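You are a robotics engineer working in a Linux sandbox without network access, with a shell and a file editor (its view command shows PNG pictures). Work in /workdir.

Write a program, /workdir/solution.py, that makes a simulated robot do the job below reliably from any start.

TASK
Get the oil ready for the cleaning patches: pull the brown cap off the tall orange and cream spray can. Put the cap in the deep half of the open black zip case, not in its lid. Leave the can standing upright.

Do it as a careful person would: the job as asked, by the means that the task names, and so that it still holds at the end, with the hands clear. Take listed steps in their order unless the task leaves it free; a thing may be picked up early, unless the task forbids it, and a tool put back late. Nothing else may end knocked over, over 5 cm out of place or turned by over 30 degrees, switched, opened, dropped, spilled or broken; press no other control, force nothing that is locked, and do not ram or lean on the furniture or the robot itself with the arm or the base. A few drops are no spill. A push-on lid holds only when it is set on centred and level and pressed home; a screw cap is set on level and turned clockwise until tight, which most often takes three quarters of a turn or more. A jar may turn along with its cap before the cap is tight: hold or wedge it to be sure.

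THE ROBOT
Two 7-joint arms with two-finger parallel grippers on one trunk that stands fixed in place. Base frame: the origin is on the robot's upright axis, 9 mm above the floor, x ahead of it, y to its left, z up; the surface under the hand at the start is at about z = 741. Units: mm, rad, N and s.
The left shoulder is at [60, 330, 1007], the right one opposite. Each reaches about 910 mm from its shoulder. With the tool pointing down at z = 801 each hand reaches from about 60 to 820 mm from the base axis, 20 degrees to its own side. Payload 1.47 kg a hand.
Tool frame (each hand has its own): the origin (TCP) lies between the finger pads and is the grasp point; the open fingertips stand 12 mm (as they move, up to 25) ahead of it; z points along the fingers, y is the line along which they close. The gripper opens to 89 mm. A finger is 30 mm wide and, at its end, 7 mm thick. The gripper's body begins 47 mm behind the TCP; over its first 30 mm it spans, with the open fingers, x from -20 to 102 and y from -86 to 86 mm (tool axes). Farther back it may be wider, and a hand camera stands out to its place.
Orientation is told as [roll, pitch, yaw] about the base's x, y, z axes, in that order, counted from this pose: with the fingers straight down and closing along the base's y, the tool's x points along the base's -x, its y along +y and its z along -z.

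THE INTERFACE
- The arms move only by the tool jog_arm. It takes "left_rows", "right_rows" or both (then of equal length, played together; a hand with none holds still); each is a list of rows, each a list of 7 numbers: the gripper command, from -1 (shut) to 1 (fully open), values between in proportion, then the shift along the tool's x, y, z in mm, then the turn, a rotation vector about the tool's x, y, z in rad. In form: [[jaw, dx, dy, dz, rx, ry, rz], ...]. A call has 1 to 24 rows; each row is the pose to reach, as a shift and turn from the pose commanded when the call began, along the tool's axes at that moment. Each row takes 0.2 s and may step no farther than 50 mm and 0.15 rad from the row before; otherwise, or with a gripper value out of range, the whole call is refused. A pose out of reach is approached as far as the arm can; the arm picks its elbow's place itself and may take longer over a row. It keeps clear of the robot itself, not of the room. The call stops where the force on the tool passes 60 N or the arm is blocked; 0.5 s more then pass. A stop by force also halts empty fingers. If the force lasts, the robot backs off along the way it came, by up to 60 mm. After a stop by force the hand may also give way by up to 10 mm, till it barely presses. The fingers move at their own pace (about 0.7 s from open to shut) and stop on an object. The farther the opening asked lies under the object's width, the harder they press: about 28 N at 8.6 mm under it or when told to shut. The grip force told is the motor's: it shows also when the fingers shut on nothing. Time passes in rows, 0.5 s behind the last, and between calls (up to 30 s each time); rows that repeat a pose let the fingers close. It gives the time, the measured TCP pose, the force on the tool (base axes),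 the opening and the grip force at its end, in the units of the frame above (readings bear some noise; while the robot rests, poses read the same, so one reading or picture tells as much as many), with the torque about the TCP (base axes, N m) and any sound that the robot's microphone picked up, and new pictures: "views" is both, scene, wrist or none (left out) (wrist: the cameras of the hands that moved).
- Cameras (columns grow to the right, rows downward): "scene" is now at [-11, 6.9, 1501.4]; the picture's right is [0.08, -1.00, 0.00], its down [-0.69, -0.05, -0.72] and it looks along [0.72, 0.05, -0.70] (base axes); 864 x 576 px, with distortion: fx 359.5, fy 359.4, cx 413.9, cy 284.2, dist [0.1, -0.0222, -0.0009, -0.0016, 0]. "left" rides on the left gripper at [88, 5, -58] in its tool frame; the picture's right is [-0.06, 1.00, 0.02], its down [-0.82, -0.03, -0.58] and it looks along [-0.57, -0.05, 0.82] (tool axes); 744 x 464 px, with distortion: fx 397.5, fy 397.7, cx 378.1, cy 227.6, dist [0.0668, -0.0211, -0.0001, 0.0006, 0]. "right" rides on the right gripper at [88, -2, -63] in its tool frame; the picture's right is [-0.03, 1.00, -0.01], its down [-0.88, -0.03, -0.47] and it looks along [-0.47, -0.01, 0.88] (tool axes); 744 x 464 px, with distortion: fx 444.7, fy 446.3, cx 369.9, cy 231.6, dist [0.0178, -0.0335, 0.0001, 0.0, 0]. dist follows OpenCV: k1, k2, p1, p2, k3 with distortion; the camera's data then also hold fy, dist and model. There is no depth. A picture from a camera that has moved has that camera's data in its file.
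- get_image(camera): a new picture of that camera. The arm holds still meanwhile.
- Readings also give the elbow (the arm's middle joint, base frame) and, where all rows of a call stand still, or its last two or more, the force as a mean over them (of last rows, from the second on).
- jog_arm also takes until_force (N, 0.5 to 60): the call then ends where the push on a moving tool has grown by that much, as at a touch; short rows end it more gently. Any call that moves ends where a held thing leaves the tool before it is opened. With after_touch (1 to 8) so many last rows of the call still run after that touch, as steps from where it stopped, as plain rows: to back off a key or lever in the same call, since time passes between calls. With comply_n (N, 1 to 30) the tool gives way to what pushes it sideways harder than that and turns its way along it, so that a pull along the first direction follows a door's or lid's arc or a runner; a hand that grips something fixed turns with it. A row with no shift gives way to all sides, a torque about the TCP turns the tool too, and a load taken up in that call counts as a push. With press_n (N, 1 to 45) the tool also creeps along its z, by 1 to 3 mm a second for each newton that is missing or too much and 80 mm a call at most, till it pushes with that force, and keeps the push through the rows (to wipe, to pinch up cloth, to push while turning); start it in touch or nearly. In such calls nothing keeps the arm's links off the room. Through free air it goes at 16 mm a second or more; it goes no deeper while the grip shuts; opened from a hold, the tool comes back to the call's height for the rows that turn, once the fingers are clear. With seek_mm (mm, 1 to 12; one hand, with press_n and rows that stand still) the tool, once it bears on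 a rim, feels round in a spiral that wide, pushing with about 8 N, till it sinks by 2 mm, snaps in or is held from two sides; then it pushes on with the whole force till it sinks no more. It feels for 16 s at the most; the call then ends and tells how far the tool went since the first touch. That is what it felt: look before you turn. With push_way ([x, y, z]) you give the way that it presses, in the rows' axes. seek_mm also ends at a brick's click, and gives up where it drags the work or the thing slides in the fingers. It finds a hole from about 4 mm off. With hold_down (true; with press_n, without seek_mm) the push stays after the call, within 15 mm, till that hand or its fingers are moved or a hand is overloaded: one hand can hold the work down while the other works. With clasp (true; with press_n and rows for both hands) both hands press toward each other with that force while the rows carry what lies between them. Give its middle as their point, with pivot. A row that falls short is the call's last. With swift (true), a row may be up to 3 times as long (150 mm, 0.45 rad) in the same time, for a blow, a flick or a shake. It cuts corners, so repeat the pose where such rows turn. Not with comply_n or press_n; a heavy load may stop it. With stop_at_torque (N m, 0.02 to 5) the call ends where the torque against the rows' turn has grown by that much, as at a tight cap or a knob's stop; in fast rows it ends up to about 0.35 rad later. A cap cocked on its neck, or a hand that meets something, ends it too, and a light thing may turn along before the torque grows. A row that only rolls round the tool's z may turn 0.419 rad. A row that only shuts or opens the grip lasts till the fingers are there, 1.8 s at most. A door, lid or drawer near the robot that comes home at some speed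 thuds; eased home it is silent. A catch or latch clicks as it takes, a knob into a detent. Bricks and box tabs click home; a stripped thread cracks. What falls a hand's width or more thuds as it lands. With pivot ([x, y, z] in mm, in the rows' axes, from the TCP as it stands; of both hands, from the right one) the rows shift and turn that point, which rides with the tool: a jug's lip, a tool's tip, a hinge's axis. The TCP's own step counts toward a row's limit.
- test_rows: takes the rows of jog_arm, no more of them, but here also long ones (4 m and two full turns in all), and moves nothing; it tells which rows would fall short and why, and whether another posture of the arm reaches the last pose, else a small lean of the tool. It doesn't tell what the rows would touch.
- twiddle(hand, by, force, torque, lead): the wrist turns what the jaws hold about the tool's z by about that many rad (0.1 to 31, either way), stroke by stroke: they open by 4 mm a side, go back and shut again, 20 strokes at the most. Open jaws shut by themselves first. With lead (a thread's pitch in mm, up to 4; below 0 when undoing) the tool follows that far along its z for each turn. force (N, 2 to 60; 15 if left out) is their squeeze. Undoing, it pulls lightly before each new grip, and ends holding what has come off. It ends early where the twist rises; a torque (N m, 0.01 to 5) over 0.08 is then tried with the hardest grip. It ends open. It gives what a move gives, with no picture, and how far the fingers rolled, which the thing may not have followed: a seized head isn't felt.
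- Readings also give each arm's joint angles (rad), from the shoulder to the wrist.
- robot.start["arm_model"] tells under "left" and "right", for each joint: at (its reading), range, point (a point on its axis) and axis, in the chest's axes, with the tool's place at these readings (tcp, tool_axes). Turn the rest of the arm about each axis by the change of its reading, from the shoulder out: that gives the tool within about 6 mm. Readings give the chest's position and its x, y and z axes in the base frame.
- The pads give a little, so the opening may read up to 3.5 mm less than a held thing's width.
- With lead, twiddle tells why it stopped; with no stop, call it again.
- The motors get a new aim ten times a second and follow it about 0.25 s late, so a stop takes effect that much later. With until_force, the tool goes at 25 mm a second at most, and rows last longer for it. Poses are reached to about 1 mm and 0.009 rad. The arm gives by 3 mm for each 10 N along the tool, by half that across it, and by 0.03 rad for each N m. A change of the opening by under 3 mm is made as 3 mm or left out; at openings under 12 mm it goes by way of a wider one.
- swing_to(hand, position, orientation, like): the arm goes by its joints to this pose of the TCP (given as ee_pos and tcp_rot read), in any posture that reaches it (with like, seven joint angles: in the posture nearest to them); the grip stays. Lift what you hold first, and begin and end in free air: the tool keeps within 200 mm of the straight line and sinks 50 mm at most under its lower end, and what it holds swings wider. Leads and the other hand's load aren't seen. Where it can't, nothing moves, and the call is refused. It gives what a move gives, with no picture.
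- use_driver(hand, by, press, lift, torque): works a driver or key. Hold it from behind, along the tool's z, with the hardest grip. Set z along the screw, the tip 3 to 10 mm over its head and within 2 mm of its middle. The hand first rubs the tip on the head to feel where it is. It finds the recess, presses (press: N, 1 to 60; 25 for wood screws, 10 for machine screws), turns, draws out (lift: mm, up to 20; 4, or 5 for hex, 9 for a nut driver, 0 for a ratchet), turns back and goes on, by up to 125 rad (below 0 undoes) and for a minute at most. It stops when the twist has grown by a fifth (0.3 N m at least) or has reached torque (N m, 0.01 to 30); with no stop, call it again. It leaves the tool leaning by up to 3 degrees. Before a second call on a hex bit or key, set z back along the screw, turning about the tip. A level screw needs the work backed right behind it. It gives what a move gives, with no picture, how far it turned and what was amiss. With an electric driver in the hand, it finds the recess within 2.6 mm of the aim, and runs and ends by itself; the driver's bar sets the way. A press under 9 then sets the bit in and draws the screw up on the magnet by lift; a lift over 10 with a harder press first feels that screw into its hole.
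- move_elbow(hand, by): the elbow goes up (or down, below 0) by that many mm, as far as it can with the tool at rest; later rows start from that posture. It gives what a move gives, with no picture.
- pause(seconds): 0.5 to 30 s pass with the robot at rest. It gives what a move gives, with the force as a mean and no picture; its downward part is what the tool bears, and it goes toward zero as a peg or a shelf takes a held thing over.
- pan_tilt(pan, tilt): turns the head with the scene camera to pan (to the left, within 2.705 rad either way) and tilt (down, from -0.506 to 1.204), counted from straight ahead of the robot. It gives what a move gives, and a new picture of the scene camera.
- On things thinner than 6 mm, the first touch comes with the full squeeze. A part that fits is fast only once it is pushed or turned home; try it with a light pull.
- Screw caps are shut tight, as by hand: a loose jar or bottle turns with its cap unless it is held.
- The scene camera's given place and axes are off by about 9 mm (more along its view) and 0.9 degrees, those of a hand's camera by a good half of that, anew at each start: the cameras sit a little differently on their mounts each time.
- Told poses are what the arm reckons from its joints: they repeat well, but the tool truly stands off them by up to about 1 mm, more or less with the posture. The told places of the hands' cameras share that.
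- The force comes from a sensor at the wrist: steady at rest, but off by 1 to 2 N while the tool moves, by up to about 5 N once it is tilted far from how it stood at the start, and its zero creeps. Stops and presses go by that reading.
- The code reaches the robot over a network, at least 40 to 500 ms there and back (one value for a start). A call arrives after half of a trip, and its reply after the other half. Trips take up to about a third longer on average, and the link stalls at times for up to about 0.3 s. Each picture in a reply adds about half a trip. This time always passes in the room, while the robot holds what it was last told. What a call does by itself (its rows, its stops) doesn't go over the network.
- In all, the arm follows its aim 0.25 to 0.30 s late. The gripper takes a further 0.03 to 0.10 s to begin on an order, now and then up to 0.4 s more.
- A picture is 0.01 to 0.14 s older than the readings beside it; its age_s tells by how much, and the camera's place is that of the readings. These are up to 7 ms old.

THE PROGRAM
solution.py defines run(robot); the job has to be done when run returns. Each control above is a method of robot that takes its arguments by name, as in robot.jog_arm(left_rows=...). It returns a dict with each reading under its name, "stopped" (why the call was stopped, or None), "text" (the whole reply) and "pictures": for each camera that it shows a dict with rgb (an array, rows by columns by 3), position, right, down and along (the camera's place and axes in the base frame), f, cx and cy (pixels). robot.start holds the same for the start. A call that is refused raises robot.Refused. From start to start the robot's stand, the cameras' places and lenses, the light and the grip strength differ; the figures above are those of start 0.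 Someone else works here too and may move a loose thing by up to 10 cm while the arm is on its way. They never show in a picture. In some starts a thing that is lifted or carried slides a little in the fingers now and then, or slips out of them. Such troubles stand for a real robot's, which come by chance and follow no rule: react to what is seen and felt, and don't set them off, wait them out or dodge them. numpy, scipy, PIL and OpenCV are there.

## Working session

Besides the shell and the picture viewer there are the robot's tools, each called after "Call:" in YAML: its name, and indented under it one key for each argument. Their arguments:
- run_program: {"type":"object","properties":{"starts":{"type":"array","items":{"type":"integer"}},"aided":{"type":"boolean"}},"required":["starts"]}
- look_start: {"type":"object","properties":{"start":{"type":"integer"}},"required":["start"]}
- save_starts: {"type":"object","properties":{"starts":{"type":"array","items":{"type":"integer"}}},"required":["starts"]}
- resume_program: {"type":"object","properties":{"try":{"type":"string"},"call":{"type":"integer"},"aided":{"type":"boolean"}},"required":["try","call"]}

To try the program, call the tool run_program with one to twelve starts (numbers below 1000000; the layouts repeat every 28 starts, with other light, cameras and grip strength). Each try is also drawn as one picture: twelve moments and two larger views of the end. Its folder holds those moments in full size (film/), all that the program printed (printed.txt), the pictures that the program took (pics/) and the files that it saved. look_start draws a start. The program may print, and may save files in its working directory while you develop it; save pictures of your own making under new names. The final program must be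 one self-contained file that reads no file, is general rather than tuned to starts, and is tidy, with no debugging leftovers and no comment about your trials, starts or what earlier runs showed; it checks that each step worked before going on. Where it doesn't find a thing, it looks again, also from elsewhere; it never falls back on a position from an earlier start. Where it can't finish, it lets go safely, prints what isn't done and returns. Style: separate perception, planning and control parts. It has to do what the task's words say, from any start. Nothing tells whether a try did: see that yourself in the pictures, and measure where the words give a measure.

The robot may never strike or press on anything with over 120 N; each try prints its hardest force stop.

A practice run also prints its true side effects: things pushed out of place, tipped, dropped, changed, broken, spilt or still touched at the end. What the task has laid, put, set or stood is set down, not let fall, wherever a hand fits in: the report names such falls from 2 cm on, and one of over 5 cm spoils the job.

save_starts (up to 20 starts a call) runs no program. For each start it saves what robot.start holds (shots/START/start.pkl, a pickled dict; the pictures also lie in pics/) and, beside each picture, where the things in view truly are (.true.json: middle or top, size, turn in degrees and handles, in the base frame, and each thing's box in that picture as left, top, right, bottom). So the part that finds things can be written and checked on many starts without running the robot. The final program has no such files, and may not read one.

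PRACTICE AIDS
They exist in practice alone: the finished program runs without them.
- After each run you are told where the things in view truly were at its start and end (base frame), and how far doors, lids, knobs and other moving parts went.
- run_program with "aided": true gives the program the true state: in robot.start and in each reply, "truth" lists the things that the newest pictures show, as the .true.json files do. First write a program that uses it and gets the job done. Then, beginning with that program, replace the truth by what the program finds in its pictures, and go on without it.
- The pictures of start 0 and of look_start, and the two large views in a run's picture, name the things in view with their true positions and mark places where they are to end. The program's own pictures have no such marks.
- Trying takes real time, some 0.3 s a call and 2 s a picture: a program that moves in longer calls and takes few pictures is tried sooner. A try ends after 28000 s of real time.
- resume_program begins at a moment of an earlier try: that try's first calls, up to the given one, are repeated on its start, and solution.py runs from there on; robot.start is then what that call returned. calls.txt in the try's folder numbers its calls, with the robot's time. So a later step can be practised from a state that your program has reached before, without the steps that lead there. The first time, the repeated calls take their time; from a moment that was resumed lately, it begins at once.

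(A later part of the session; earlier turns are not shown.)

```bash
cd /workdir && cat src/f_job.py
```

```text
# ======================================================================================================
# The job
# ======================================================================================================

HEAD_POSES = ((0.0, 0.85), (-0.35, 0.7), (0.35, 0.95))
RISES = (-20, -10, 0, 10, 20)   # heights about the bench's last known one at which the can is sought
SLIDE_LIMIT = 14.0              # a can that has slid farther is stood down and gripped anew
BENCH_SLACK = 9.0               # what lies within this of the measured height is the bench or its mat
LIFTS = 5                       # tries at one place for a grip that holds
TUGS = 7                        # each adds some 8 N to the pull, as the arms give
ATTEMPTS = 12


class Job:
    """The steps of the job and how far they have got. After a trouble it goes on from there."""

    def __init__(self, robot):
        self.link = Link(robot)
        self.left, self.right = Hand(self.link, "left"), Hand(self.link, "right")
        self.bench_z = BENCH_Z
        self.first_view = None      # of the bench before anything was touched
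        self.spot = None            # where the cap is pulled off
        self.route = None           # from where the can stood at first to that spot
        self.can_area = BENCH_AREA  # where the can may be
        self.stand = None           # where the held can stands; None while it is lifted
        self.label, self.slide = None, 0.0
        self.case = self.tin = None
        self.grip_yaws = cycle((0.0, 1.0, -1.0))
        self.cap_off = self.cap_stowed = self.can_back = False

    @property
    def undone(self):
        steps = {"pull the cap off the can": self.cap_off, "put the cap in the case": self.cap_stowed,
                 "leave the uncapped can upright in its place": self.can_back}
        return [step for step, done in steps.items() if not done]

    @property
    def can_length(self):
        return BODY_LENGTH if self.cap_off else BODY_LENGTH + CAP_LENGTH

    def carry_on(self):
        """Do what is left of the job."""
        self.clear_hands()
        if self.spot is None:
            self.survey()
        if self.tin is None:
            self.locate_case()
        if self.cap_off and not self.cap_stowed and not self.left.holds and self.stand is not None:
            self.cap_off = self.sight_cap_on_can() is None      # a lost cap may have dropped back on
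        if not self.cap_off:
            self.bring_can()
            self.pull_cap()
        if self.left.holds:
            self.stow_cap()
        if not self.can_back:
            self.return_can()
        if not self.cap_stowed:
            self.pick_up_cap()
            self.stow_cap()
        self.clear_hands()

    def let_go(self):
        """Set down whatever is still held and take the hands away."""
        for step in (self.send_can_home, self.leave_can_here, self.put_cap_aside, self.clear_hands):
            try:
                step()
            except Trouble as trouble:
                print(f"Trouble while letting go: {trouble}")

    def clear_hands(self):
        self.left.park()
        if not self.right.holds:
            self.stand = None
            self.right.park()

    # ---- Finding things -------------------------------------------------------------------------------

    def search_bench(self, what, find):
        """Look for something with the head camera, turning the head if need be."""
        for head_pose in HEAD_POSES:
            found = find(self.link.look_round(*head_pose))
            if found is not None:
                return found
        raise Trouble(f"{what} is not in sight")

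    def survey(self):
        self.first_view = self.link.look_round(*HEAD_POSES[0])
        self.spot = self.search_bench("a free place", lambda view: work_spot(*free_room(view, self.bench_z)))

    def locate_case(self):
        """Find the deep half and the tin in it, first with the head camera, then from close by."""
        height = self.bench_z + TIN_HEIGHT
        rough = self.search_bench("the case", lambda view: find_case(view, BENCH_AREA, height))
        for distance in (300.0, 360.0, 250.0):
            self.left.move(overlook(self.left.camera, rough.middle, distance))
            view = self.left.look()
            self.case = find_deep_half(view, rough)
            self.tin = find_tin(view, self.case.middle, 45.0) if self.case else None
            if self.tin is not None:
                return
        raise Trouble("the inside of the case is not seen")

    def sight_can(self, foot, stage):
        """Look at the can from one of the hand's stops, else from behind that. Gives the can and the view."""
        grounds = level_grids(around(foot, 150.0), self.bench_z, RISES)
        for stop in (stage, np.add(stage, (35.0, 15.0, 0.0))):
            self.right.move(side_grip(foot, *stop))
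            view = self.right.look()
            can = find_can(view, self.can_length, grounds)
            if can is not None:
                return can, view
        raise Trouble("the right hand's camera does not show the can standing")

    def sight_cap_on_can(self):
        expected = Cylinder(self.stand + BODY_LENGTH * UP, UP, CAP_LENGTH)
        for rise in (80.0, 55.0):
            self.left.move(top_grip(expected, approach_yaw(self.stand)).shifted(rise * UP))
            cap = confirm_cap(self.left.look(), expected)
            if cap is not None:
                return cap
        return None

    def sight_loose_cap(self):
        """Look closely where the bench has turned brown, then all along the way that the cap went."""
        self.clear_hands()
        view = self.link.look_round(*HEAD_POSES[0])
        places = [newly_brown(self.first_view, view, self.bench_z + RADIUS)]
        places += [at_height(p, self.bench_z + RADIUS) for p in np.linspace(self.case.middle, self.spot, 3)]
        for place in places:
            if place is not None and flat_distance(place, SHOULDER["left"]) < LEFT_REACH + 60:
                self.left.move(overlook(self.left.camera, place, 280.0))
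                cap = find_cap(self.left.look(), level_grids(around(place, 130.0), self.bench_z, (0, 15, 30)))
                if cap is not None:
                    return cap
        raise Trouble("the cap is not in sight")

    # ---- The can --------------------------------------------------------------------------------------

    def bring_can(self):
        self.take_can()
        if self.stand is None or flat_distance(self.stand, self.spot) > 20:
            self.move_can(self.route)

    def return_can(self):
        self.take_can()
        self.move_can(self.route[::-1])
        self.release_can()
        can, _ = self.sight_can(self.route[0], NEAR)
        if flat_distance(can.foot, self.route[0]) > 35:
            raise Trouble("the can is not in its place")
        self.can_back = self.cap_off

    def take_can(self):
        self.left.park()
        if not self.right.holds:
            grounds = [level_grid(self.can_area, self.bench_z, 5.0)]
            can = self.search_bench("the can", lambda view: find_can(view, self.can_length, grounds))
            can, view = self.sight_can(can.foot, FAR)
            self.close_in(can.foot)
            if self.route is None:
                self.route = plan_route(self.stand, self.spot, small_things(view, can))
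        elif self.stand is not None:
            self.reseat_can()

    def close_in(self, foot):
        """Bring the fingers round the can, looking again at each stop, and grip it."""
        can, view = self.sight_can(foot, NEAR)
        if flat_distance(can.foot, foot) > 30:
            raise Trouble("the can has moved")
        self.label, self.bench_z = Label(view, can), can.foot[2]
        foot = can.foot
        for stage in (CLOSE, AT_HAND):
            self.right.move(side_grip(foot, *stage), step=SLOW, until_force=8.0)
            foot = self.sight_can_at_hand(foot)
            if foot is None:
                raise Trouble("the can is not in front of the fingers")
        self.grip_can(foot)
        self.measure_slide()
        self.bench_z -= self.slide      # the can has not been lifted yet, so this is where its foot rests

    def sight_can_at_hand(self, foot, slide=0.0):
        """The standing can's foot, measured from close by; None if it is not about where it is expected."""
        expected = Cylinder(foot, UP, self.can_length)
        can, share = fit(self.right.look(), expected, 8.0, part=np.add(UNDER_FINGERS, slide))
        return at_height(can.foot, foot[2]) if share > 0.5 and flat_distance(can.foot, foot) < 18 else None

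    def grip_can(self, foot):
        self.right.move(side_grip(foot), step=SLOW, until_force=8.0)
        self.right.grip()
        self.stand, self.slide = foot, 0.0

    def move_can(self, route):
        """Carry the can to the end of a route and stand it there."""
        for stop in stops_ahead(route, held_foot(self.right.pose)):
            for _ in range(LIFTS):
                if self.stand is not None:
                    self.carry_can_to(self.stand)
            self.carry_can_to(stop)
        if self.stand is None and not self.stand_can():
            raise Trouble("something lies where the can is to stand")

    def carry_can_to(self, point):
        """Take the can over a point. If it has slipped, stand it there and grip it anew."""
        self.hold_can_over(point, CARRY_HEIGHT + (self.slide if self.slide > SLIDE_LIMIT else 0.0))
        self.measure_slide()
        if self.slide > SLIDE_LIMIT and self.stand_can():
            print(f"The can has slipped by {self.slide:.0f} mm in the fingers; gripping it anew.")
            self.regrip_can()

    def regrip_can(self):
        """Move the fingers back down the standing can, leaving room for it to lean on uneven ground."""
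        foot = self.sight_can_at_hand(self.stand, self.slide)
        self.right.set_jaw(AJAR)
        way_down = [side_grip(self.stand, back=16.0, rise=rise) for rise in (self.slide, 0.0)]
        self.right.move(*way_down, step=SLOW, until_force=8.0)
        self.grip_can(self.stand if foot is None else foot)

    def reseat_can(self):
        """A pull may have drawn the can up through the fingers: if so, stand it again and grip it anew."""
        self.right.touch_down(self.right.pose.at_height(self.stand[2] + GRIP_HEIGHT))
        self.slide = held_foot(self.right.pose)[2] - self.stand[2]
        if self.slide < -6:
            self.regrip_can()

    def hold_can_over(self, point, rise):
        self.stand, self.can_area = None, around(point, 200.0)
        self.right.move(side_grip(at_height(point, self.bench_z), rise=rise), step=SLOW)
        self.right.ease_wrist()

    def measure_slide(self):
        """See how far the can has slid down through the fingers. Gives whether the picture tells."""
        expected = Cylinder(held_foot(self.right.pose), UP, self.can_length)
        room_below = expected.foot[2] - self.bench_z + 2 * BENCH_SLACK
        slide = self.label.slide(self.right.look(), expected, UNDER_FINGERS, room_below)
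        if slide is not None:
            self.slide = slide
        return slide is not None

    def stand_can(self):
        """Lower the can till it rests, keeping hold; lift it again unless the bench bears it. Gives which."""
        self.right.touch_down(self.right.pose.at_height(self.bench_z + GRIP_HEIGHT))
        foot = held_foot(self.right.pose)
        height = foot[2] - self.slide if self.measure_slide() else self.bench_z
        self.stand = at_height(foot, height)
        if height > self.bench_z + BENCH_SLACK:
            self.hold_can_over(foot, CARRY_HEIGHT + self.slide)
        return self.stand is not None

    def release_can(self):
        """Open by stages, so that the can settles between the fingers, and back off."""
        self.stand = None
        self.right.set_jaw(AJAR)
        self.right.set_jaw(OPEN)
        self.right.move(self.right.pose.shifted(-70.0 * self.right.pose.axes[:, 2]), step=SLOW)

    def send_can_home(self):
        if self.right.holds:
            self.return_can()

    def leave_can_here(self):
        if self.right.holds:
            if not self.stand_can():
                self.move_can(self.route)
            self.release_can()

    # ---- The cap --------------------------------------------------------------------------------------

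    def pull_cap(self):
        """Grip the cap from above and pull it off the can, which the right hand holds down."""
        cap = self.sight_cap_on_can()
        if cap is None:
            self.left.park()
            self.release_can()
            raise Trouble("the cap is not seen on the can")
        grip = top_grip(cap, approach_yaw(self.stand))
        self.left.move(grip, step=SLOW, until_force=8.0)
        self.cap_off = self.tug()
        if not self.cap_off:
            self.left.set_jaw(OPEN)
            self.left.pull_up(30.0, SLOW)
            raise Trouble("the cap did not come off")
        self.left.move(grip.shifted(PULL_LENGTH * UP), step=SLOW)

    def tug(self):
        """Grip and pull harder till the hands part. Gives whether the cap came, rather than a grip slid."""
        unloaded, apart = self.left.reading("force"), self.left.pose.place - self.right.pose.place
        self.left.grip()
        for _ in range(TUGS):
            if self.left.pull_up(8.0, CREEP) or not self.left.holds:
                return False
            if (self.left.pose.place - self.right.pose.place - apart)[2] > 13:
                return abs(self.left.reading("force") - unloaded)[2] < 3
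        return False

    def stow_cap(self):
        """Set the cap down in the deep half, let go and see that it stays there."""
        self.left.move(Pose(self.tin + [-15.0, 0.0, 130.0], down_axes(0.0)), step=STEADY)
        self.tin = find_tin(self.left.look(), self.tin, 25.0)
        if self.tin is None:
            raise Trouble("the case is not where it was")
        seat = cap_seat(self.case, self.tin)
        self.set_cap_on(seat)
        view = self.left.look()
        cap = (confirm_cap(view, Cylinder(seat, UP, CAP_LENGTH))
               or find_cap(view, level_grids(around(seat, 80.0), seat[2], (-20, -10, 0))))
        if cap is None or flat_distance(cap.middle, self.case.middle) > CASE_HALF / 2 - 15:
            raise Trouble("the cap is not seen in the case")
        self.cap_stowed = True

    def set_cap_on(self, point):
        seated = top_grip(Cylinder(point, UP, CAP_LENGTH))
        self.left.move(seated.shifted(40.0 * UP), step=STEADY)
        self.left.touch_down(seated)
        self.left.set_jaw(AJAR)
        self.left.move(seated.shifted(100.0 * UP), step=STEADY)

    def pick_up_cap(self):
        cap, yaw = self.sight_loose_cap(), next(self.grip_yaws)
        self.left.move(top_grip(cap, yaw).shifted(80.0 * UP))
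        cap = confirm_cap(self.left.look(), cap)
        if cap is None:
            raise Trouble("the cap is not under the fingers")
        grip = top_grip(cap, yaw)
        self.left.set_jaw(WIDE)
        self.left.move(grip.shifted(60.0 * UP), grip, step=SLOW, until_force=4.0)
        self.left.grip()
        self.left.move(grip.at_height(self.bench_z + 130.0), step=SLOW)

    def put_cap_aside(self):
        """Set a cap that is still held on a free place on the bench."""
        if self.left.holds:
            self.clear_hands()
            self.survey()
            self.left.move(Pose(self.spot + 150.0 * UP, down_axes(0.0)), step=STEADY)
            self.set_cap_on(self.spot)


def run(robot):
    job = Job(robot)
    for _ in range(ATTEMPTS):
        try:
            job.carry_on()
            break
        except Trouble as trouble:
            print(f"Trouble: {trouble}")
    else:
        job.let_go()
    if job.undone:
        print(f"Not done: {'; '.join(job.undone)}.")
    else:
        print("Done: the cap is in the deep half of the case and the can stands upright in its place.")
```

```bash
cd /workdir && cat src/a_head.py src/e_ctrl.py src/d_plan.py
```

```text
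"""Pull the cap off the oil can, put it in the deep half of the zip case, stand the can back.

The right hand brings the can to a free spot that both arms reach and holds it there. The left hand
pulls the cap off and sets it on the level place inside the case, the lid of the patch tin. The right
hand then stands the can back where it was. Lengths are in mm, angles in rad, in the base frame.
"""
from dataclasses import dataclass, replace
from itertools import cycle, product

import cv2
import numpy as np
from scipy import ndimage
from scipy.optimize import least_squares
from scipy.spatial.transform import Rotation

# Rough sizes of the things. Their places, heights included, are measured at each start.
RADIUS = 25.8                   # of the can and of its cap
BODY_LENGTH = 131.5             # from the can's foot to the seat of its cap
LABEL_LENGTH = 127.5            # from its foot to the bare rim under that seat
CAP_LENGTH = 46.0
TIN_RADIUS = 37.5
TIN_HEIGHT = 31.0               # of its lid over the bench
CASE_HALF = 155.0               # side of each square half of the case
BENCH_Z = 748.0                 # where searches begin; good to about 2 cm
BENCH_AREA = ((200.0, 1060.0), (-640.0, 560.0))

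SHOULDER = {"left": np.array([60.0, 330.0, 1007.0]), "right": np.array([60.0, -330.0, 1007.0])}
UP = np.array([0.0, 0.0, 1.0])
TOOL_DOWN = np.diag([-1.0, 1.0, -1.0])


class Trouble(Exception):
    """A step did not work out as planned."""


# ======================================================================================================
# Geometry
# ======================================================================================================

def unit(v):
    return v / np.maximum(np.linalg.norm(v, axis=-1, keepdims=True), 1e-9)


def heading(yaw):
    """The level unit vector, or vectors, at this angle from the base's x."""
    return np.stack([np.cos(yaw), np.sin(yaw), np.zeros_like(yaw)], axis=-1)


def bearing(v):
    return float(np.arctan2(v[1], v[0]))


def flat_distance(a, b):
    return np.linalg.norm((a - b)[..., :2], axis=-1)


def at_height(point, z):
    return np.array([point[0], point[1], z])


def turn(rotvec):
    return Rotation.from_rotvec(rotvec).as_matrix()


def around(point, reach):
    """The square area about a point."""
    return (point[0] - reach, point[0] + reach), (point[1] - reach, point[1] + reach)


def level_grid(area, z, step):
    """Points that cover an area at one height; rows go with x, columns with y."""
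    x, y = np.meshgrid(*(np.arange(low, high + step / 2, step) for low, high in area), indexing="ij")
    return np.stack([x, y, np.full_like(x, z)], axis=-1)


def level_grids(area, z, rises):
    """Grids over one area at several heights above z."""
    return [level_grid(area, z + rise, 4.0) for rise in rises]


@dataclass(frozen=True)
class Pose:
    """A tool's place and its axes, as columns."""
    place: np.ndarray
    axes: np.ndarray

    def shifted(self, by):
        return Pose(self.place + by, self.axes)

    def at_height(self, z):
        return Pose(at_height(self.place, z), self.axes)


@dataclass(frozen=True)
class Cylinder:
    """The can, its cap or the tin's lid: the middle of its foot end and the way to its other end."""
    foot: np.ndarray
    axis: np.ndarray
    length: float
    radius: float = RADIUS

    def at(self, height):
        return self.foot + height * self.axis

    @property
    def middle(self):
        return self.at(self.length / 2)

    @property
    def upright(self):
        return self.axis[2] > 0.9


# ======================================================================================================
# Control
# ======================================================================================================

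OPEN, WIDE, AJAR, SHUT = 1.0, 0.65, 0.45, -1.0
BRISK, STEADY, SLOW, CREEP, FEEL = 40.0, 25.0, 12.0, 2.5, 1.0       # mm a row
ROWS_A_CALL = 24
ROLL_ROOM = 0.6                 # the wrist's last joint is kept this far from its stops


class Link:
    """The robot and its latest readings."""

    def __init__(self, robot):
        self.robot = robot
        self.readings = dict(robot.start)

    def call(self, control, **arguments):
        try:
            reply = getattr(self.robot, control)(**arguments)
        except self.robot.Refused as refusal:
            raise Trouble(f"{control} was refused: {refusal}") from refusal
        self.readings.update(reply)
        return reply

    def look_round(self, pan, tilt):
        return View(self.call("pan_tilt", pan=pan, tilt=tilt)["pictures"]["scene"])


class Hand:
    """One arm with its gripper and camera."""

    def __init__(self, link, side):
        self.link, self.side, self.jaw = link, side, OPEN
        self.camera = HandCamera(link.readings["pictures"][side], self.pose)

    def reading(self, name):
        return np.array(self.link.readings[f"{self.side}_{name}"], float)

    @property
    def pose(self):
        axes = Rotation.from_euler("xyz", self.reading("tcp_rot")).as_matrix() @ TOOL_DOWN
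        return Pose(self.reading("ee_pos"), axes)

    @property
    def holds(self):
        """Whether the fingers are shut on something about as wide as the can and its cap."""
        return self.jaw == SHUT and 1.3 * RADIUS < self.reading("finger_gap") < 2.5 * RADIUS

    @property
    def roll_room(self):
        """How far the wrist's last joint is from its nearer stop."""
        stops = self.link.robot.start["arm_model"][self.side]["range"][-1]
        return np.abs(np.subtract(stops, self.reading("joint angles")[-1])).min()

    def look(self):
        picture = self.link.call("get_image", camera=self.side)["pictures"][self.side]
        if self.jaw == OPEN:
            self.camera.calibrate(picture, self.reading("finger_gap"))
        return self.camera.view(picture, self.pose)

    def play(self, poses, **options):
        """Go through the poses in one call. Gives the reason if the call was stopped."""
        here = self.pose
        rows = [[self.jaw, *(here.axes.T @ (pose.place - here.place)).tolist(),
                 *Rotation.from_matrix(here.axes.T @ pose.axes).as_rotvec().tolist()] for pose in poses]
        return self.link.call("jog_arm", **{f"{self.side}_rows": rows}, **options)["stopped"]

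    def travel(self, goals, step, **options):
        """Go through the goals, keeping hold of any load. Gives the reason if it was stopped."""
        poses = steps_through(self.pose, goals, step)
        for first in range(0, len(poses), ROWS_A_CALL):
            stretch = poses[first:first + ROWS_A_CALL]
            stopped = self.play(stretch, **options)
            if self.jaw == SHUT and not self.holds:
                raise Trouble(f"the {self.side} hand lost what it held")
            if stopped:
                return stopped
            if np.linalg.norm(self.pose.place - stretch[-1].place) > 12:
                raise Trouble(f"the {self.side} hand fell short of its goal")
        return None

    def move(self, *goals, step=BRISK, **options):
        stopped = self.travel(goals, step, **options)
        if stopped:
            raise Trouble(stopped)

    def pull_up(self, by, step):
        """Raise the arm's aim, whether or not the hand can follow. Gives the reason if it was stopped."""
        return self.play(steps_through(self.pose, [self.pose.shifted(by * UP)], step))

    def ease_wrist(self):
        """Raise or lower the elbow for as long as that frees a wrist that is near its stop."""
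        for by in (20.0, -20.0):
            before = -np.inf
            while before + 0.01 < self.roll_room < ROLL_ROOM:
                before = self.roll_room
                self.link.call("move_elbow", hand=self.side, by=by)

    def touch_down(self, expected):
        """Sink till the load rests. A touch that comes well over the expected pose must repeat."""
        if self.pose.place[2] > expected.place[2] + 15:
            self.travel([expected.shifted(12.0 * UP)], CREEP, until_force=2.0)
        while True:
            height = self.pose.place[2]
            if not self.travel([expected.shifted(-25.0 * UP)], FEEL, until_force=1.5):
                raise Trouble(f"nothing bears the {self.side} hand's load")
            if not expected.place[2] + 4 < self.pose.place[2] < height - 2:
                return

    def set_jaw(self, jaw):
        self.jaw = jaw
        self.play([self.pose] * 2)

    def grip(self):
        self.set_jaw(SHUT)
        if not self.holds:
            raise Trouble(f"the {self.side} hand's grip failed")

    def park(self):
        """Draw back along the fingers, rise, and clear the head camera's view. Empty fingers open."""
        if self.jaw == SHUT and not self.holds:
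            self.set_jaw(AJAR)
        here, parked = self.pose, PARKED[self.side]
        if np.linalg.norm(here.place - parked.place) > 15:
            drawn_back = here.shifted(-np.clip(1020.0 - here.place[2], 0.0, 130.0) * here.axes[:, 2])
            raised = drawn_back.shifted(max(990.0 - drawn_back.place[2], 0.0) * UP)
            self.move(drawn_back, raised, parked, step=STEADY if self.holds else BRISK)
        if self.jaw not in (OPEN, SHUT):
            self.set_jaw(OPEN)


# ======================================================================================================
# Planning
# ======================================================================================================

SIDE_PITCH = np.radians(33)     # the fingers point this far below level when they hold the can
GRIP_HEIGHT = 95.0              # on the can: the pads stay off the cap, the hand clears low things
GRIP_SHORT = 8.0                # of the can's axis, which keeps the palm off the can
UNDER_FINGERS = (10.0, 72.0)    # the part of a held can that the hand's camera sees well
CAP_GRIP_RISE = 9.0             # of the grasp point over the cap's middle
CARRY_HEIGHT = 38.0             # clears low things; a can that slips lands before it leaves the fingers
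STRETCH = 55.0                  # the can is carried this far at most between two looks at it
SIDE_STEPS = (0, 38, -38, 46, -46, 54, -54, 66, -66)        # by which it may skirt a thing
PULL_LENGTH = 70.0              # takes the cap clear of the spray button, also if a grip has slid
WRIST_BEHIND = 224.0            # level distance from the can to the wrist
WRIST_ROOM = 250.0              # the wrist keeps this far from its shoulder
LEFT_REACH = 655.0              # from its shoulder, with the fingers down over the can
HANDY_SPOT = np.array([440.0, -150.0, 0.0])     # about here both hands work at ease
# Where the hand stops to look as it closes in on the can: how far behind and over the grip, and its dip.
FAR, NEAR, CLOSE, AT_HAND = (220.0, 90.0, 0.22), (115.0, 50.0, 0.0), (50.0, 20.0, 0.0), (12.0, 0.0, 0.0)


def hand_axes(yaw, pitch):
    """Fingers pointing this far below level on a bearing, with the hand's camera under or behind them."""
    return turn(yaw * UP) @ turn([0.0, pitch - np.pi / 2, 0.0]) @ TOOL_DOWN


def down_axes(camera_yaw, lean=0.0):
    """Fingers pointing down, leaning toward the hand's camera, which stands out on this bearing."""
    return hand_axes(camera_yaw + np.pi, np.pi / 2 + lean)


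PARKED = {"left": Pose(np.array([390.0, 480.0, 1090.0]), down_axes(-1.2)),
          "right": Pose(np.array([350.0, -400.0, 1080.0]), hand_axes(0.0, 1.1))}


def approach_yaw(foot):
    """Straight out from the right shoulder; for a near can, turned left till the wrist has room."""
    out = (foot - SHOULDER["right"])[:2]
    wrist_way = np.linspace(WRIST_BEHIND, WRIST_BEHIND + FAR[0], 9)[:, None]
    for yaw in bearing(out) + np.radians(np.arange(0, 60)):
        if np.linalg.norm(out - wrist_way * heading(yaw)[:2], axis=1).min() >= WRIST_ROOM:
            break
    return yaw


def side_grip(foot, back=0.0, rise=0.0, dip=0.0):
    """The right hand round a can that stands on this point, or drawn back, raised and dipped from there."""
    yaw = approach_yaw(foot)
    place = foot + (GRIP_HEIGHT + rise) * UP - (GRIP_SHORT + back) * heading(yaw)
    return Pose(place, hand_axes(yaw, SIDE_PITCH + dip))


def held_foot(pose):
    """The foot of the can that the right hand holds in this pose, unless it has slid."""
    return pose.place + GRIP_SHORT * heading(bearing(pose.axes[:, 2])) - GRIP_HEIGHT * UP


def spaced(corners, step):
    """Points at most a step apart on the straight lines through some corners."""
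    points = [corners[0]]
    for first, last in zip(corners, corners[1:]):
        points += list(np.linspace(first, last, int(flat_distance(first, last) / step) + 2)[1:])
    return np.array(points)


def plan_route(home, spot, things):
    """Stops from the can's place to the work spot: back along the hand's lane, skirting the things in it."""
    back = -heading(approach_yaw(home))

    def corners(aside):
        detour = [home + along * back + aside * np.cross(UP, back) for along in (25.0, 65.0)]
        return [home, *detour, home + back * flat_distance(home, spot) / 2, spot]

    def mark(aside):
        room = flat_distance(spaced(corners(aside), 5.0)[:, None], things).min(initial=RADIUS + 9)
        return room - 0.1 * abs(aside)

    return spaced(corners(max(SIDE_STEPS, key=mark)), STRETCH)


def stops_ahead(route, point):
    """What is left of a route after the stop that is nearest to a point; its end in any case."""
    return route[min(flat_distance(route, point).argmin() + 1, len(route) - 1):]


def top_grip(cap, camera_yaw=0.0):
    """The left hand round the cap from above; a cap that is not upright is taken across its axis."""
    if not cap.upright:
        camera_yaw = bearing(cap.axis * np.copysign(1.0, cap.axis[0]))
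    return Pose(cap.middle + CAP_GRIP_RISE * UP, down_axes(camera_yaw))


def overlook(camera, point, distance):
    """The left hand's pose in which its camera looks down on a point."""
    axes = down_axes(0.0, lean=0.3)
    return Pose(point - axes @ (camera.mounted.eye + distance * camera.mounted.axes[2]), axes)


def work_spot(grid, clearance):
    """A free place where the left hand reaches the can's cap and the right hand its side, if any."""
    reached = flat_distance(grid, SHOULDER["left"]) < LEFT_REACH
    reached &= flat_distance(grid, SHOULDER["right"]) > WRIST_ROOM + 70
    marks = np.minimum(clearance, 70.0) - 0.2 * flat_distance(grid, HANDY_SPOT)
    best = peak(np.where(reached, marks, -np.inf))
    return grid[best] if clearance[best] > RADIUS + 12 else None


def cap_seat(case, tin):
    """Where the cap is to stand: on the tin's lid, a little toward the middle of the deep half."""
    inward = at_height(case.middle - tin, 0.0)
    return tin + unit(inward) * min(0.3 * np.linalg.norm(inward), 9.0)


def steps_through(start, goals, step):
    """Poses from one pose through the goals, no farther apart than the step and a row's turn."""
    poses = []
    for goal in goals:
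        shift, spin = goal.place - start.place, Rotation.from_matrix(goal.axes @ start.axes.T).as_rotvec()
        count = int(np.ceil(max(np.linalg.norm(shift) / step, np.linalg.norm(spin) / 0.12, 1)))
        poses += [Pose(start.place + part * shift, turn(part * spin) @ start.axes)
                  for part in np.arange(1, count + 1) / count]
        start = goal
    return poses
```

```bash
cd /workdir && cat src/b_perc.py src/c_perc1.py src/c_perc2.py; cat dev/mk.sh dev/wrap.py dev/lg.sh
```

```text
# ======================================================================================================
# Perception
# ======================================================================================================

LIGHT, WARMTH, REDNESS = range(3)
LIGHTER, DARKER, WARMER = np.array([[1.0, 0.0, 0.0], [-1.0, 0.0, 0.0], [0.0, 1.0, 0.0]])
WHOLE = (0.0, np.inf)
STANDING, LYING = [UP], heading(np.radians(np.arange(0, 180, 20)))      # ways that an axis may point


def tones(rgb):
    """Log brightness, red over blue and red over green. Their differences ignore exposure and cast."""
    red, green, blue = np.moveaxis(rgb + 10.0, -1, 0)
    return np.log(np.stack([(red + green + blue) / 3, red / blue, red / green], axis=-1))


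def ramp(value, low, high):
    return np.clip((value - low) / (high - low), 0.0, 1.0)


def peak(marks):
    return np.unravel_index(np.argmax(marks), marks.shape)


class View:
    """A picture with its camera's model."""

    def __init__(self, picture):
        self.rgb = cv2.GaussianBlur(np.asarray(picture["rgb"], np.float32), (0, 0), 0.7)
        self.eye = np.asarray(picture["position"], float)
        self.axes = np.array([picture["right"], picture["down"], picture["along"]], float)
        self.focal = np.array([picture["f"], picture.get("fy", picture["f"])])
        self.centre = np.array([picture["cx"], picture["cy"]])
        self.dist = np.asarray(picture.get("dist", np.zeros(5)), float)

    def project(self, points):
        local = (points - self.eye) @ self.axes.T
        depth = np.maximum(local[..., 2], 1e-3)
        x, y = np.clip(local[..., 0] / depth, -9, 9), np.clip(local[..., 1] / depth, -9, 9)
        k1, k2, p1, p2, k3 = self.dist
        r2 = np.minimum(x * x + y * y, 2.5)     # the lens model only holds within the picture
        gain = 1 + r2 * (k1 + r2 * (k2 + r2 * k3))
        bent = [x * gain + 2 * p1 * x * y + p2 * (r2 + 2 * x * x),
                y * gain + 2 * p2 * x * y + p1 * (r2 + 2 * y * y)]
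        return np.stack(bent, axis=-1) * self.focal + self.centre

    def shows(self, pixels, margin=2):
        size = np.array(self.rgb.shape[1::-1])
        return np.all((pixels >= margin) & (pixels < size - 1 - margin), axis=-1)

    def colours(self, pixels):
        """Colours at a two-dimensional array of pixels."""
        return cv2.remap(self.rgb, pixels.astype(np.float32), None, cv2.INTER_LINEAR,
                         borderMode=cv2.BORDER_REPLICATE)

    def tones_at(self, points):
        """Tones at a two-dimensional array of points, and which of the points are in the picture."""
        pixels = self.project(points)
        return tones(self.colours(pixels)), self.shows(pixels)

    def pixels_per_mm(self, point):
        return self.focal[0] / np.linalg.norm(point - self.eye)


def facing(view, foot, axis):
    """Unit vectors across a cylinder's axis: toward the camera, and sideways as it sees them."""
    side = unit(np.cross(axis, view.eye - foot))
    return np.cross(side, axis), side


# ---- Coarse search: try a shape at many places and see where the colours suit it ----------------------

def masked_mean(values, mask, otherwise):
    count = mask.sum(axis=1)
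    return np.where(count > 0, (values * mask).sum(axis=1) / np.maximum(count, 1), otherwise)


def probe(view, feet, axes, heights):
    """Look at many trial cylinders at some heights along them.

    Gives, by trial and height, the tone of the wall, how well the wall stands out as warmer than what
    lies to both sides of it, and whether it is in the picture.
    """
    front, side = (v[:, None] for v in facing(view, feet, axes))
    spine = feet[:, None] + np.asarray(heights, float)[:, None] * axes[:, None]
    wall, seen = view.tones_at(spine + RADIUS * front)
    steps = []
    for way in (-side, side):
        inner, _ = view.tones_at(spine + RADIUS * (0.78 * way + 0.62 * front))
        outer, _ = view.tones_at(spine + RADIUS * 1.28 * way)
        step = inner - outer
        steps.append(ramp(step[..., WARMTH], 0.0, 0.3) * ramp(np.linalg.norm(step, axis=-1), 0.1, 0.45))
        wall = wall + inner
    return wall / 3, (np.minimum(*steps) + np.mean(steps, axis=0)) / 2, seen


def past_end(view, ends, outward):
    """Tones just beyond the outline of cylinders' ends, tones just within it, and which are in view."""
    front, _ = facing(view, ends, outward)
    sight = unit(ends - view.eye)
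    along = np.sum(sight * outward, axis=-1, keepdims=True)
    rim = ends + RADIUS * front * np.sign(along)
    away = unit(outward - along * sight)
    both, seen = view.tones_at(np.stack([rim + 9 * away, rim - 9 * away], axis=1))
    return both[:, 0], both[:, 1], seen.all(axis=1)


def can_likeness(view, feet, axes, length):
    """From 0 to 1: a brown foot, a cream label and, at full length, a brown cap, on a cooler ground."""
    foot, label, cap = slice(0, 2), slice(2, 7), slice(7, 10)
    wall, stands_out, seen = probe(view, feet, axes, [12, 22, 54, 66, 82, 100, 118, 143, 154, 166])
    cream = [masked_mean(wall[:, label, tone], seen[:, label], 0.0)[:, None] for tone in (LIGHT, REDNESS)]
    brown = ramp(cream[0] - wall[..., LIGHT], 0.05, 0.5) * ramp(wall[..., REDNESS] - cream[1], -0.1, 0.25)
    even = 1 - ramp(np.abs(cream[0] - wall[..., LIGHT]), 0.15, 0.6)
    marks = [masked_mean((stands_out * even)[:, label], seen[:, label], 0.0),
             masked_mean((brown * (0.5 + 0.5 * stands_out))[:, foot], seen[:, foot], 0.3) * 0.75 + 0.25]
    if length > BODY_LENGTH:
        marks.append(masked_mean((stands_out * brown)[:, cap], seen[:, cap], 0.7))
    return np.prod(marks, axis=0) ** (1 / len(marks))


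def cap_likeness(view, feet, axes, length):
    """From 0 to 1: an evenly brown body that stands out from its ground on all sides."""
    wall, stands_out, seen = probe(view, feet, axes, length * np.array([0.2, 0.5, 0.8]))
    tone = wall.mean(axis=1)
    neutral = np.median(tones(view.rgb[::8, ::8]), axis=(0, 1))
    marks = [stands_out.mean(axis=1) * seen.all(axis=1),
             ramp(tone[:, REDNESS] - neutral[REDNESS], 0.15, 0.55),
             1 - ramp(np.ptp(wall[..., LIGHT], axis=1), 0.1, 0.7)]
    for ends, outward in ((feet, -axes), (feet + length * axes, axes)):
        outer, inner, visible = past_end(view, ends, outward)
        marks.append(np.where(visible, ramp((inner - outer)[:, REDNESS], -0.02, 0.3), 0.3))
    return np.prod(marks, axis=0) ** 0.4


def search(view, likeness, length, middles, ways):
    """Of all cylinders with one of these middles and one of these axes, the likeliest few that lie apart."""
    middles = middles.reshape(-1, 3)
    middles = middles[view.shows(view.project(middles), margin=-80)]
    if len(middles) == 0:
        return []
    marks = np.zeros((len(ways), len(middles)))
    for (row, axis), first in product(enumerate(ways), range(0, len(middles), 20000)):
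        feet = middles[first:first + 20000] - axis * length / 2
        marks[row, first:first + 20000] = likeness(view, feet, np.broadcast_to(axis, feet.shape), length)
    guesses, least = [], max(0.3, 0.6 * marks.max())
    while marks.max() > least and len(guesses) < 3:
        row, column = peak(marks)
        guesses.append(Cylinder(middles[column] - ways[row] * length / 2, ways[row], length))
        marks[:, flat_distance(middles, middles[column]) < 100] = 0.0
    return guesses


# ---- Fine fit: draw a cylinder's outline onto the edges in the picture --------------------------------

def band_outline(view, body, low, high):
    """Pixels on the outline of a band round a cylinder, and the outward direction and height at each."""
    front, side = facing(view, body.foot, body.axis)
    graze = np.arccos(min(body.radius / max((view.eye - body.foot) @ front, 1e-6), 1.0))
    eye_height = (view.eye - body.foot) @ body.axis
    near, far = np.linspace(-graze, graze, 20), np.linspace(graze, 2 * np.pi - graze, 20)
    rims = [near if eye_height > low else far, near if eye_height < high else far]
    walls = np.arange(low + 3, high - 2, 3.0)
    heights = np.concatenate([np.repeat([low, high], 20), walls, walls])[:, None]
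    angles = np.concatenate([*rims, np.repeat([-graze, graze], len(walls))])[:, None]
    spokes = np.cos(angles) * front + np.sin(angles) * side
    points = body.at(heights) + body.radius * spokes
    tangents = np.where((heights > low) & (heights < high), body.axis, np.cross(body.axis, spokes))
    pixels, middle = view.project(points), view.project(body.at((low + high) / 2))
    normals = unit(view.project(points + 0.1 * tangents) - pixels)[:, ::-1] * [1, -1]
    normals *= np.sign(np.sum(normals * (pixels - middle), axis=1, keepdims=True))
    return pixels, normals, heights[:, 0]


def outline(view, body, part):
    """A cylinder's outline between two heights. On the can, a bare rim parts the label from the cap."""
    bands = [(0.0, min(body.length, LABEL_LENGTH))]
    if body.length > BODY_LENGTH:
        bands.append((BODY_LENGTH, body.length))
    pixels, normals, heights = map(np.concatenate, zip(*(band_outline(view, body, *band) for band in bands)))
    used = (heights >= part[0]) & (heights <= part[1])
    return pixels[used], normals[used]


def nearest_edges(view, pixels, normals, reach, inside):
    """Along each normal, the offset to the clearest edge that has the given tone inside, and its weight."""
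    offsets = np.arange(-reach - 4, reach + 4.1, 0.5)
    lines = pixels[:, None] + offsets[:, None] * normals[:, None]
    beside = (normals[:, ::-1] * [1, -1])[:, None]
    rgb = np.mean([view.colours(lines + k * beside) for k in (-3, -1.5, 0, 1.5, 3)], axis=0)
    slope = np.linalg.norm(ndimage.gaussian_filter1d(rgb, 2.0, axis=1, order=1), axis=-1)
    level = ndimage.uniform_filter1d(rgb.mean(axis=-1), 25, axis=1) + 15
    profile = ndimage.gaussian_filter1d(tones(rgb) @ inside, 2.0, axis=1)
    fall = np.roll(profile, 6, axis=1) - np.roll(profile, -6, axis=1)
    strength = np.sqrt(slope / level) * ramp(fall, 0.02, 0.3) * view.shows(lines, margin=4)
    strength *= (np.abs(offsets) <= reach) * (1 - 0.3 * (offsets / reach) ** 2)
    return offsets[strength.argmax(axis=1)], ramp(strength.max(axis=1), 0.01, 0.08)


def snap(view, outline_for, unknowns, widest, inside):
    """Find the small change that lays an outline on edges at most widest pixels away.

    Gives the change and the share of the outline, as far as that is in view, that then lies on an edge.
    """
    def misfit(change, edges, normals, weights, scale):
        gaps = np.sum((outline_for(change)[0] - edges) * normals, axis=1)
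        return np.concatenate([weights * scale * np.arctan(gaps / scale), 0.15 * change])

    change = np.zeros(unknowns)
    for reach in (widest, *np.geomspace(widest, 3.0, 5)):
        pixels, normals = outline_for(change)
        offsets, weights = nearest_edges(view, pixels, normals, reach, inside)
        edges = pixels + offsets[:, None] * normals
        change = least_squares(misfit, change, args=(edges, normals, weights, reach / 3), max_nfev=15).x
    pixels, normals = outline_for(change)
    offsets, weights = nearest_edges(view, pixels, normals, 7.0, inside)
    visible = view.shows(pixels, margin=6)
    on_edge = visible & (np.abs(offsets) <= 2.5) & (weights > 0.3)
    return change, on_edge.sum() / max(visible.sum(), len(pixels) / 4)


def fit(view, guess, slack, tilts=(), part=WHOLE, inside=WARMER):
    """Fit a cylinder to the picture, from a guess that is good to about slack mm.

    It may shift freely and turn about the given axes. Gives the cylinder and its share on edges.
    """
    tilts = np.reshape(tilts, (-1, 3))

    def moved(change):
        axis = turn(change[3:] @ tilts / 60) @ guess.axis
        return replace(guess, foot=guess.middle + change[:3] - axis * guess.length / 2, axis=axis)

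    widest = max(slack * view.pixels_per_mm(guess.middle), 4.0)
    change, share = snap(view, lambda c: outline(view, moved(c), part), 3 + len(tilts), widest, inside)
    return moved(change), share


def find_cylinder(view, likeness, length, grounds, postures):
    """The can or cap on one of some level grids of points, in one of some postures; None if not seen."""
    best, best_score = None, 0.9
    for ground, ways in product(grounds, postures):
        rise, tilts = (length / 2, ()) if ways is STANDING else (RADIUS, [UP])
        for guess in search(view, likeness, length, ground + rise * UP, ways):
            body, share = fit(view, guess, 12.0, tilts)
            mark = likeness(view, body.foot[None], body.axis[None], length)[0]
            plausible = share > 0.6 and mark > 0.3 and abs(body.middle[2] - guess.middle[2]) < 40
            if plausible and share + mark / 2 > best_score:
                best, best_score = body, share + mark / 2
    return best


def find_can(view, length, grounds):
    """The standing can, with or without its cap as the length says."""
    return find_cylinder(view, can_likeness, length, grounds, [STANDING])


def find_cap(view, grounds):
    return find_cylinder(view, cap_likeness, CAP_LENGTH, grounds, [STANDING, LYING])


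def confirm_cap(view, expected):
    """The cap, measured from close by; None if it is not about where it is expected."""
    cap, share = fit(view, expected, 12.0, tilts=() if expected.upright else [UP])
    return cap if share > 0.6 and np.linalg.norm(cap.middle - expected.middle) < 22 else None


def newly_brown(before, after, z):
    """The place at this height that has turned reddest between two views from one place, if any has."""
    grid = level_grid(BENCH_AREA, z, 4.0)
    (old, _), (new, seen) = before.tones_at(grid), after.tones_at(grid)
    change = ndimage.gaussian_filter((new - old)[..., REDNESS] * seen, 4.0)
    return grid[peak(change)] if change.max() - np.median(change) > 0.08 else None


# ---- The held can: its label shows how far it has slid through the fingers ----------------------------

def unrolled(view, can, heights, spread):
    """The print on the can's wall, to this angle each side of the camera, and its heights in view."""
    front, side = facing(view, can.foot, can.axis)
    angles = np.arange(-spread, spread, 1 / RADIUS)[:, None]
    wall = can.at(heights[:, None, None]) + RADIUS * (np.cos(angles) * front + np.sin(angles) * side)
    tone, seen = view.tones_at(wall)
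    rows = seen.all(axis=1)
    light = tone[rows, :, LIGHT].astype(np.float32)
    return ndimage.gaussian_filter(light, 1.5) - ndimage.gaussian_filter(light, (7.0, 1.5)), heights[rows]


class Label:
    """The print on the side of the can that faces the hand, taken from a view of the whole can."""

    def __init__(self, view, can):
        self.picture, self.heights = unrolled(view, can, np.arange(can.length), 1.25)

    def slide(self, view, expected, part, most):
        """How far the can lies under its expected place, as this part of it shows; None if unclear."""
        front, _ = facing(view, expected.foot, expected.axis)
        best, best_mark = None, 0.45
        for nearer in np.arange(-9.0, 9.1, 3.0):
            can = replace(expected, foot=expected.foot + nearer * front)
            patch, heights = unrolled(view, can, np.arange(*part), 0.7)
            if 20 < len(heights) < len(self.heights):
                marks = cv2.matchTemplate(self.picture, patch, cv2.TM_CCOEFF_NORMED).max(axis=1)
                slides = self.heights[:len(marks)] - heights[0]
                marks[slides > most] = 0.0
                if marks.max() > best_mark:
                    best, best_mark = slides[marks.argmax()], marks.max()
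        return best

# ---- A hand camera's true place, from the open fingertips that it sees --------------------------------

def fingertip_edges(gap):
    """Points on the outline of the open fingertips in the tool frame, and points just off each."""
    edges = [((-14.5, 0, -6), (-14.5, 0, 8), (-1, 0, 0), 6), ((-12, 0, 11), (12, 0, 11), (0, 0, 1), 10),
             ((15, 2.5, 11), (15, 6, 11), (0, 0, 1), 5), ((15, 7, 9), (15, 7, -2), (0, 1, 0), 8)]
    points = np.concatenate([np.linspace(first, last, n) for first, last, _, n in edges]) + [0, gap / 2, 0]
    along = np.concatenate([[np.subtract(last, first)] * n for first, last, _, n in edges])
    outward = np.concatenate([[way] * n for _, _, way, n in edges])
    return [np.concatenate([part, part * [1, -1, 1]]) for part in (points, unit(along), outward)]


def camera_error(view, gap):
    """What to add to the told place of a camera that is given in the tool frame, and the fit's share."""
    points, along, outward = fingertip_edges(gap)
    pixels = view.project(points)
    normals = unit(view.project(points + along) - pixels)[:, ::-1] * [1, -1]
    normals *= np.sign(np.sum(normals * (view.project(points + outward) - pixels), axis=1, keepdims=True))
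    across = np.arange(-13.0, 13.1)
    shifts = np.stack(np.meshgrid(across, across, 2 * across), axis=-1).reshape(-1, 3) @ view.axes
    trials = view.project(points + shifts[:, None])
    step = (tones(view.colours(trials + 4 * normals)) - tones(view.colours(trials - 4 * normals)))[..., LIGHT]
    shift = shifts[np.where(view.shows(trials), ramp(step, 0.1, 0.9), 0.4).sum(axis=1).argmax()]
    change, share = snap(view, lambda c: (view.project(points + shift + c), normals), 3, 6.0, DARKER)
    return -(shift + change), share


class HandCamera:
    """Turns a hand's pictures into views, with the camera's place put right."""

    def __init__(self, picture, pose):
        self.mounted = View(picture)
        self.mounted.eye = pose.axes.T @ (self.mounted.eye - pose.place)
        self.mounted.axes = self.mounted.axes @ pose.axes
        self.error, self.share = np.zeros(3), 0.6

    def calibrate(self, picture, gap):
        """Add a picture of the open fingers. They stay dark while what lies behind them changes."""
        if self.share < 0.9:
            self.mounted.rgb = np.maximum(self.mounted.rgb, View(picture).rgb)
            error, share = camera_error(self.mounted, gap)
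            if share > self.share:
                self.error, self.share = error, share

    def view(self, picture, pose):
        view = View(picture)
        view.eye = view.eye + pose.axes @ self.error
        return view


# ---- The bench seen from straight above: the case, the tin in it and free room ------------------------

@dataclass(frozen=True)
class Case:
    """The middle of the case's deep half, and the bearing from its lid to there."""
    middle: np.ndarray
    yaw: float


def square_outline(middle, yaw):
    """Points round a half of the case, with their outward normals."""
    normals = np.repeat(heading(yaw + np.arange(4) * np.pi / 2), 13, axis=0)
    spread = np.tile(np.linspace(-0.38, 0.38, 13), 4)[:, None] * np.cross(UP, normals)
    return middle + CASE_HALF * (normals / 2 + spread), normals


def outline_marks(light, step, points, normals, reach, contrast):
    """At each cell of a plan, the share of an outline about it at which the light rises outward."""
    size = int(np.abs(points[:, :2]).max() / step + reach / step + 2)
    padded = np.pad(light, size, constant_values=np.nan)

    def seen_from(offset):
        row, column = np.rint(offset[:2] / step).astype(int) + size
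        return padded[row:row + light.shape[0], column:column + light.shape[1]]

    total = np.zeros_like(light)
    for point, normal in zip(points, normals):
        rise = seen_from(point + reach * normal) - seen_from(point - reach * normal)
        total += np.nan_to_num(np.clip(rise / contrast, -1.0, 1.0))
    return total / len(points)


def plan_of(view, area, z, step):
    """A grid of points at one height and the light seen at each; not a number where out of view."""
    grid = level_grid(area, z, step)
    tone, seen = view.tones_at(grid)
    return grid, np.where(seen, ndimage.gaussian_filter(tone[..., LIGHT], 0.7), np.nan)


def find_case(view, area, z):
    """The open case is two dark-rimmed squares side by side; the deep half is the darker one."""
    step = 4.0
    grid, light = plan_of(view, area, z, step)
    best, best_mark = None, 0.6
    for yaw in np.radians(np.arange(0, 180, 4)):
        halves = [way * CASE_HALF / 2 * heading(yaw) for way in (1, -1)]
        points, normals = np.concatenate([square_outline(half, yaw) for half in halves], axis=1)
        outer = np.abs(points @ heading(yaw)) > 5
        marks = outline_marks(light, step, points[outer], normals[outer], 7.0, 0.4)
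        if marks.max() > best_mark:
            best, best_mark = grid[peak(marks)] + halves, marks.max()
    if best is None:
        return None
    deep, lid = sorted(best, key=lambda half: np.nanpercentile(light[flat_distance(grid, half) < 60], 30))
    return Case(deep, bearing(deep - lid))


def find_tin(view, near, reach):
    """The tin's lid, a level disc lighter than the case's lining, within reach of a point."""
    step = 1.5
    spokes = heading(np.linspace(0, 2 * np.pi, 40, endpoint=False))
    best, best_mark = None, 0.45
    for rise in np.linspace(-0.14, 0.14, 9) * (view.eye[2] - near[2]):
        grid, light = plan_of(view, around(near, reach + TIN_RADIUS + 5), near[2] + rise, step)
        marks = outline_marks(light, step, TIN_RADIUS * spokes, -spokes, 2.5, 0.2)
        if marks.max() > best_mark:
            best, best_mark = grid[peak(marks)], marks.max()
    if best is None:
        return None
    lid, share = fit(view, Cylinder(best, UP, 0.0, TIN_RADIUS), 3.0, inside=LIGHTER)
    return lid.foot if share > 0.55 and flat_distance(lid.foot, near) < reach else None


def find_deep_half(view, case):
    """The case again, from a near view of the dark square of its deep half; None if that is not there."""
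    step = 2.0
    grid, light = plan_of(view, around(case.middle, CASE_HALF), case.middle[2], step)
    best, best_mark = None, 0.35
    for yaw in case.yaw + np.radians(np.arange(-12, 13, 4)):
        marks = outline_marks(light, step, *square_outline(np.zeros(3), yaw), 9.0, 0.8)
        marks[flat_distance(grid, case.middle) > 55] = 0.0
        if marks.max() > best_mark:
            best, best_mark = Case(grid[peak(marks)], yaw), marks.max()
    return best


def free_room(view, z):
    """A grid of points on the bench, and how far each lies from any dark thing or marked edge."""
    step = 4.0
    grid = level_grid(BENCH_AREA, z, step)
    tone, seen = view.tones_at(grid)
    edges = np.linalg.norm([ndimage.gaussian_gradient_magnitude(tone[..., k], 1.2) for k in range(3)], axis=0)
    dark = tone[..., LIGHT] < np.percentile(tone[..., LIGHT][seen], 80) - 0.9
    return grid, step * ndimage.distance_transform_edt(seen & (edges < 0.07) & ~dark)


def small_things(view, can):
    """Points in front of the can where something lies. Straight lines, like the mat's hem, don't count."""
    front, _ = facing(view, can.foot, UP)
    grid = level_grid(around(can.foot, 150.0), can.foot[2], 3.0)
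    pixels = view.project(grid)
    grey = cv2.GaussianBlur(np.sqrt(view.rgb.mean(axis=-1)), (0, 0), 1.2)
    corners = cv2.remap(cv2.cornerMinEigenVal(grey, 9), pixels.astype(np.float32), None, cv2.INTER_LINEAR)
    corners *= view.shows(pixels, margin=8) & ((grid - can.foot) @ front > RADIUS + 18)
    return grid[ndimage.binary_propagation(corners > 0.06, np.ones((3, 3)), mask=corners > 0.008)]


#!/bin/bash
# mk.sh [extra dev files]: builds solution.py from src plus the given dev files
cd /workdir && cat src/*.py "$@" > solution.py && python -m py_compile solution.py && rm -rf __pycache__ && wc -l solution.py


# ---- dev wrapper: logs every call ----
import pickle, traceback, time as _time
_run = run
LOG = open('log.txt', 'w', buffering=1)
np.set_printoptions(precision=1, suppress=True, linewidth=250)
def _short(x):
    if isinstance(x, Cylinder): return f'Cyl({x.foot},{np.round(100*x.axis).astype(int)})'
    if isinstance(x, Case): return f'Case({x.middle},{np.degrees(x.yaw):.0f})'
    if isinstance(x, tuple): return '(' + ', '.join(map(_short, x)) + ')'
    if isinstance(x, float): return f'{x:.2f}'
    return str(x)
_depth = [0]
def _traced(name, f):
    def g(*a, **k):
        _depth[0] += 1; t = _time.process_time()
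        try: r = f(*a, **k)
        finally: _depth[0] -= 1
        if not _depth[0]: print(f'     > {name} {_short(r)} {_time.process_time()-t:.1f}s', file=LOG)
        return r
    return g
for _n in 'find_can find_cap fit find_case find_tin find_deep_half camera_error work_spot confirm_cap newly_brown'.split():
    if _n in globals(): globals()[_n] = _traced(_n, globals()[_n])
Label.slide = _traced('slide', Label.slide)
def _step(name, f):
    def g(*a, **k):
        print('==', name, file=LOG)
        try: return f(*a, **k)
        except Trouble as t: print('!! TROUBLE', t, file=LOG); raise
    return g
for _n in 'take_can close_in move_can stand_can release_can pull_cap locate_case stow_cap pick_up_cap clear_hands erect_can let_go'.split():
    if hasattr(Job, _n): setattr(Job, _n, _step(_n, getattr(Job, _n)))
class _Spy:
    def __init__(s, r): s.r = r; s.start = r.start; s.Refused = r.Refused; s.n = 0
    def __getattr__(s, name):
        def f(**k):
            if 'HOOK' in globals(): k = HOOK(s, name, k) or k
            r = getattr(s.r, name)(**k); s.n += 1
            line = f'{s.n} {name} '
            for h in ('left', 'right'):
                if h + '_rows' in k and name == 'jog_arm' or k.get('hand') == h:
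                    line += f"{h[0].upper()} t{r['time_s']} {r[h+'_ee_pos']} {np.round(r[h+'_tcp_rot'],2).tolist()} F{r[h+'_force']} gap {r[h+'_finger_gap']} {r[h+'_finger_force']} q{np.array(r[h+'_joint angles'])} el{np.round(r[h+'_elbow']).astype(int)}"
            if r.get('stopped'): line += ' STOP ' + r['stopped'][:110]
            if r.get('heard'): line += ' HEARD ' + str(r['heard'])
            if name == 'test_rows': line += r['text'][:300]
            print(line, k.get('camera', ''), file=LOG)
            if r.get('pictures'): pickle.dump(r, open(f'p{s.n:03d}.pkl', 'wb'))
            if r.get('truth'): print('        truth', [(t['name'][-7:], t['centre'], t.get('tilt')) for t in r['truth'] if t['name'] in ('gun oil can', 'gun oil can cap', 'patch tin lid') and 'centre' in t], file=LOG)
            return r
        return f
def run(robot):
    pickle.dump(robot.start, open('p000.pkl', 'wb'))
    try: _run(_Spy(robot))
    except Exception: traceback.print_exc(file=LOG); raise
#!/bin/bash
sed 's/ q\[.*el\[[^]]*\]//; s/jog_arm //; s/stopped in row/r/; s/: the force on the tool changed.*//; s/\.0\([],]\)/\1/g; s/, / /g' $1/log.txt | awk '/truth/{ if ($0!=last) print; last=$0; next} {print}' | tr -d "'" | cut -c1-220
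```

```bash
cd /workdir && dev/mk.sh dev/wrap.py
```

```text
1241 solution.py
```

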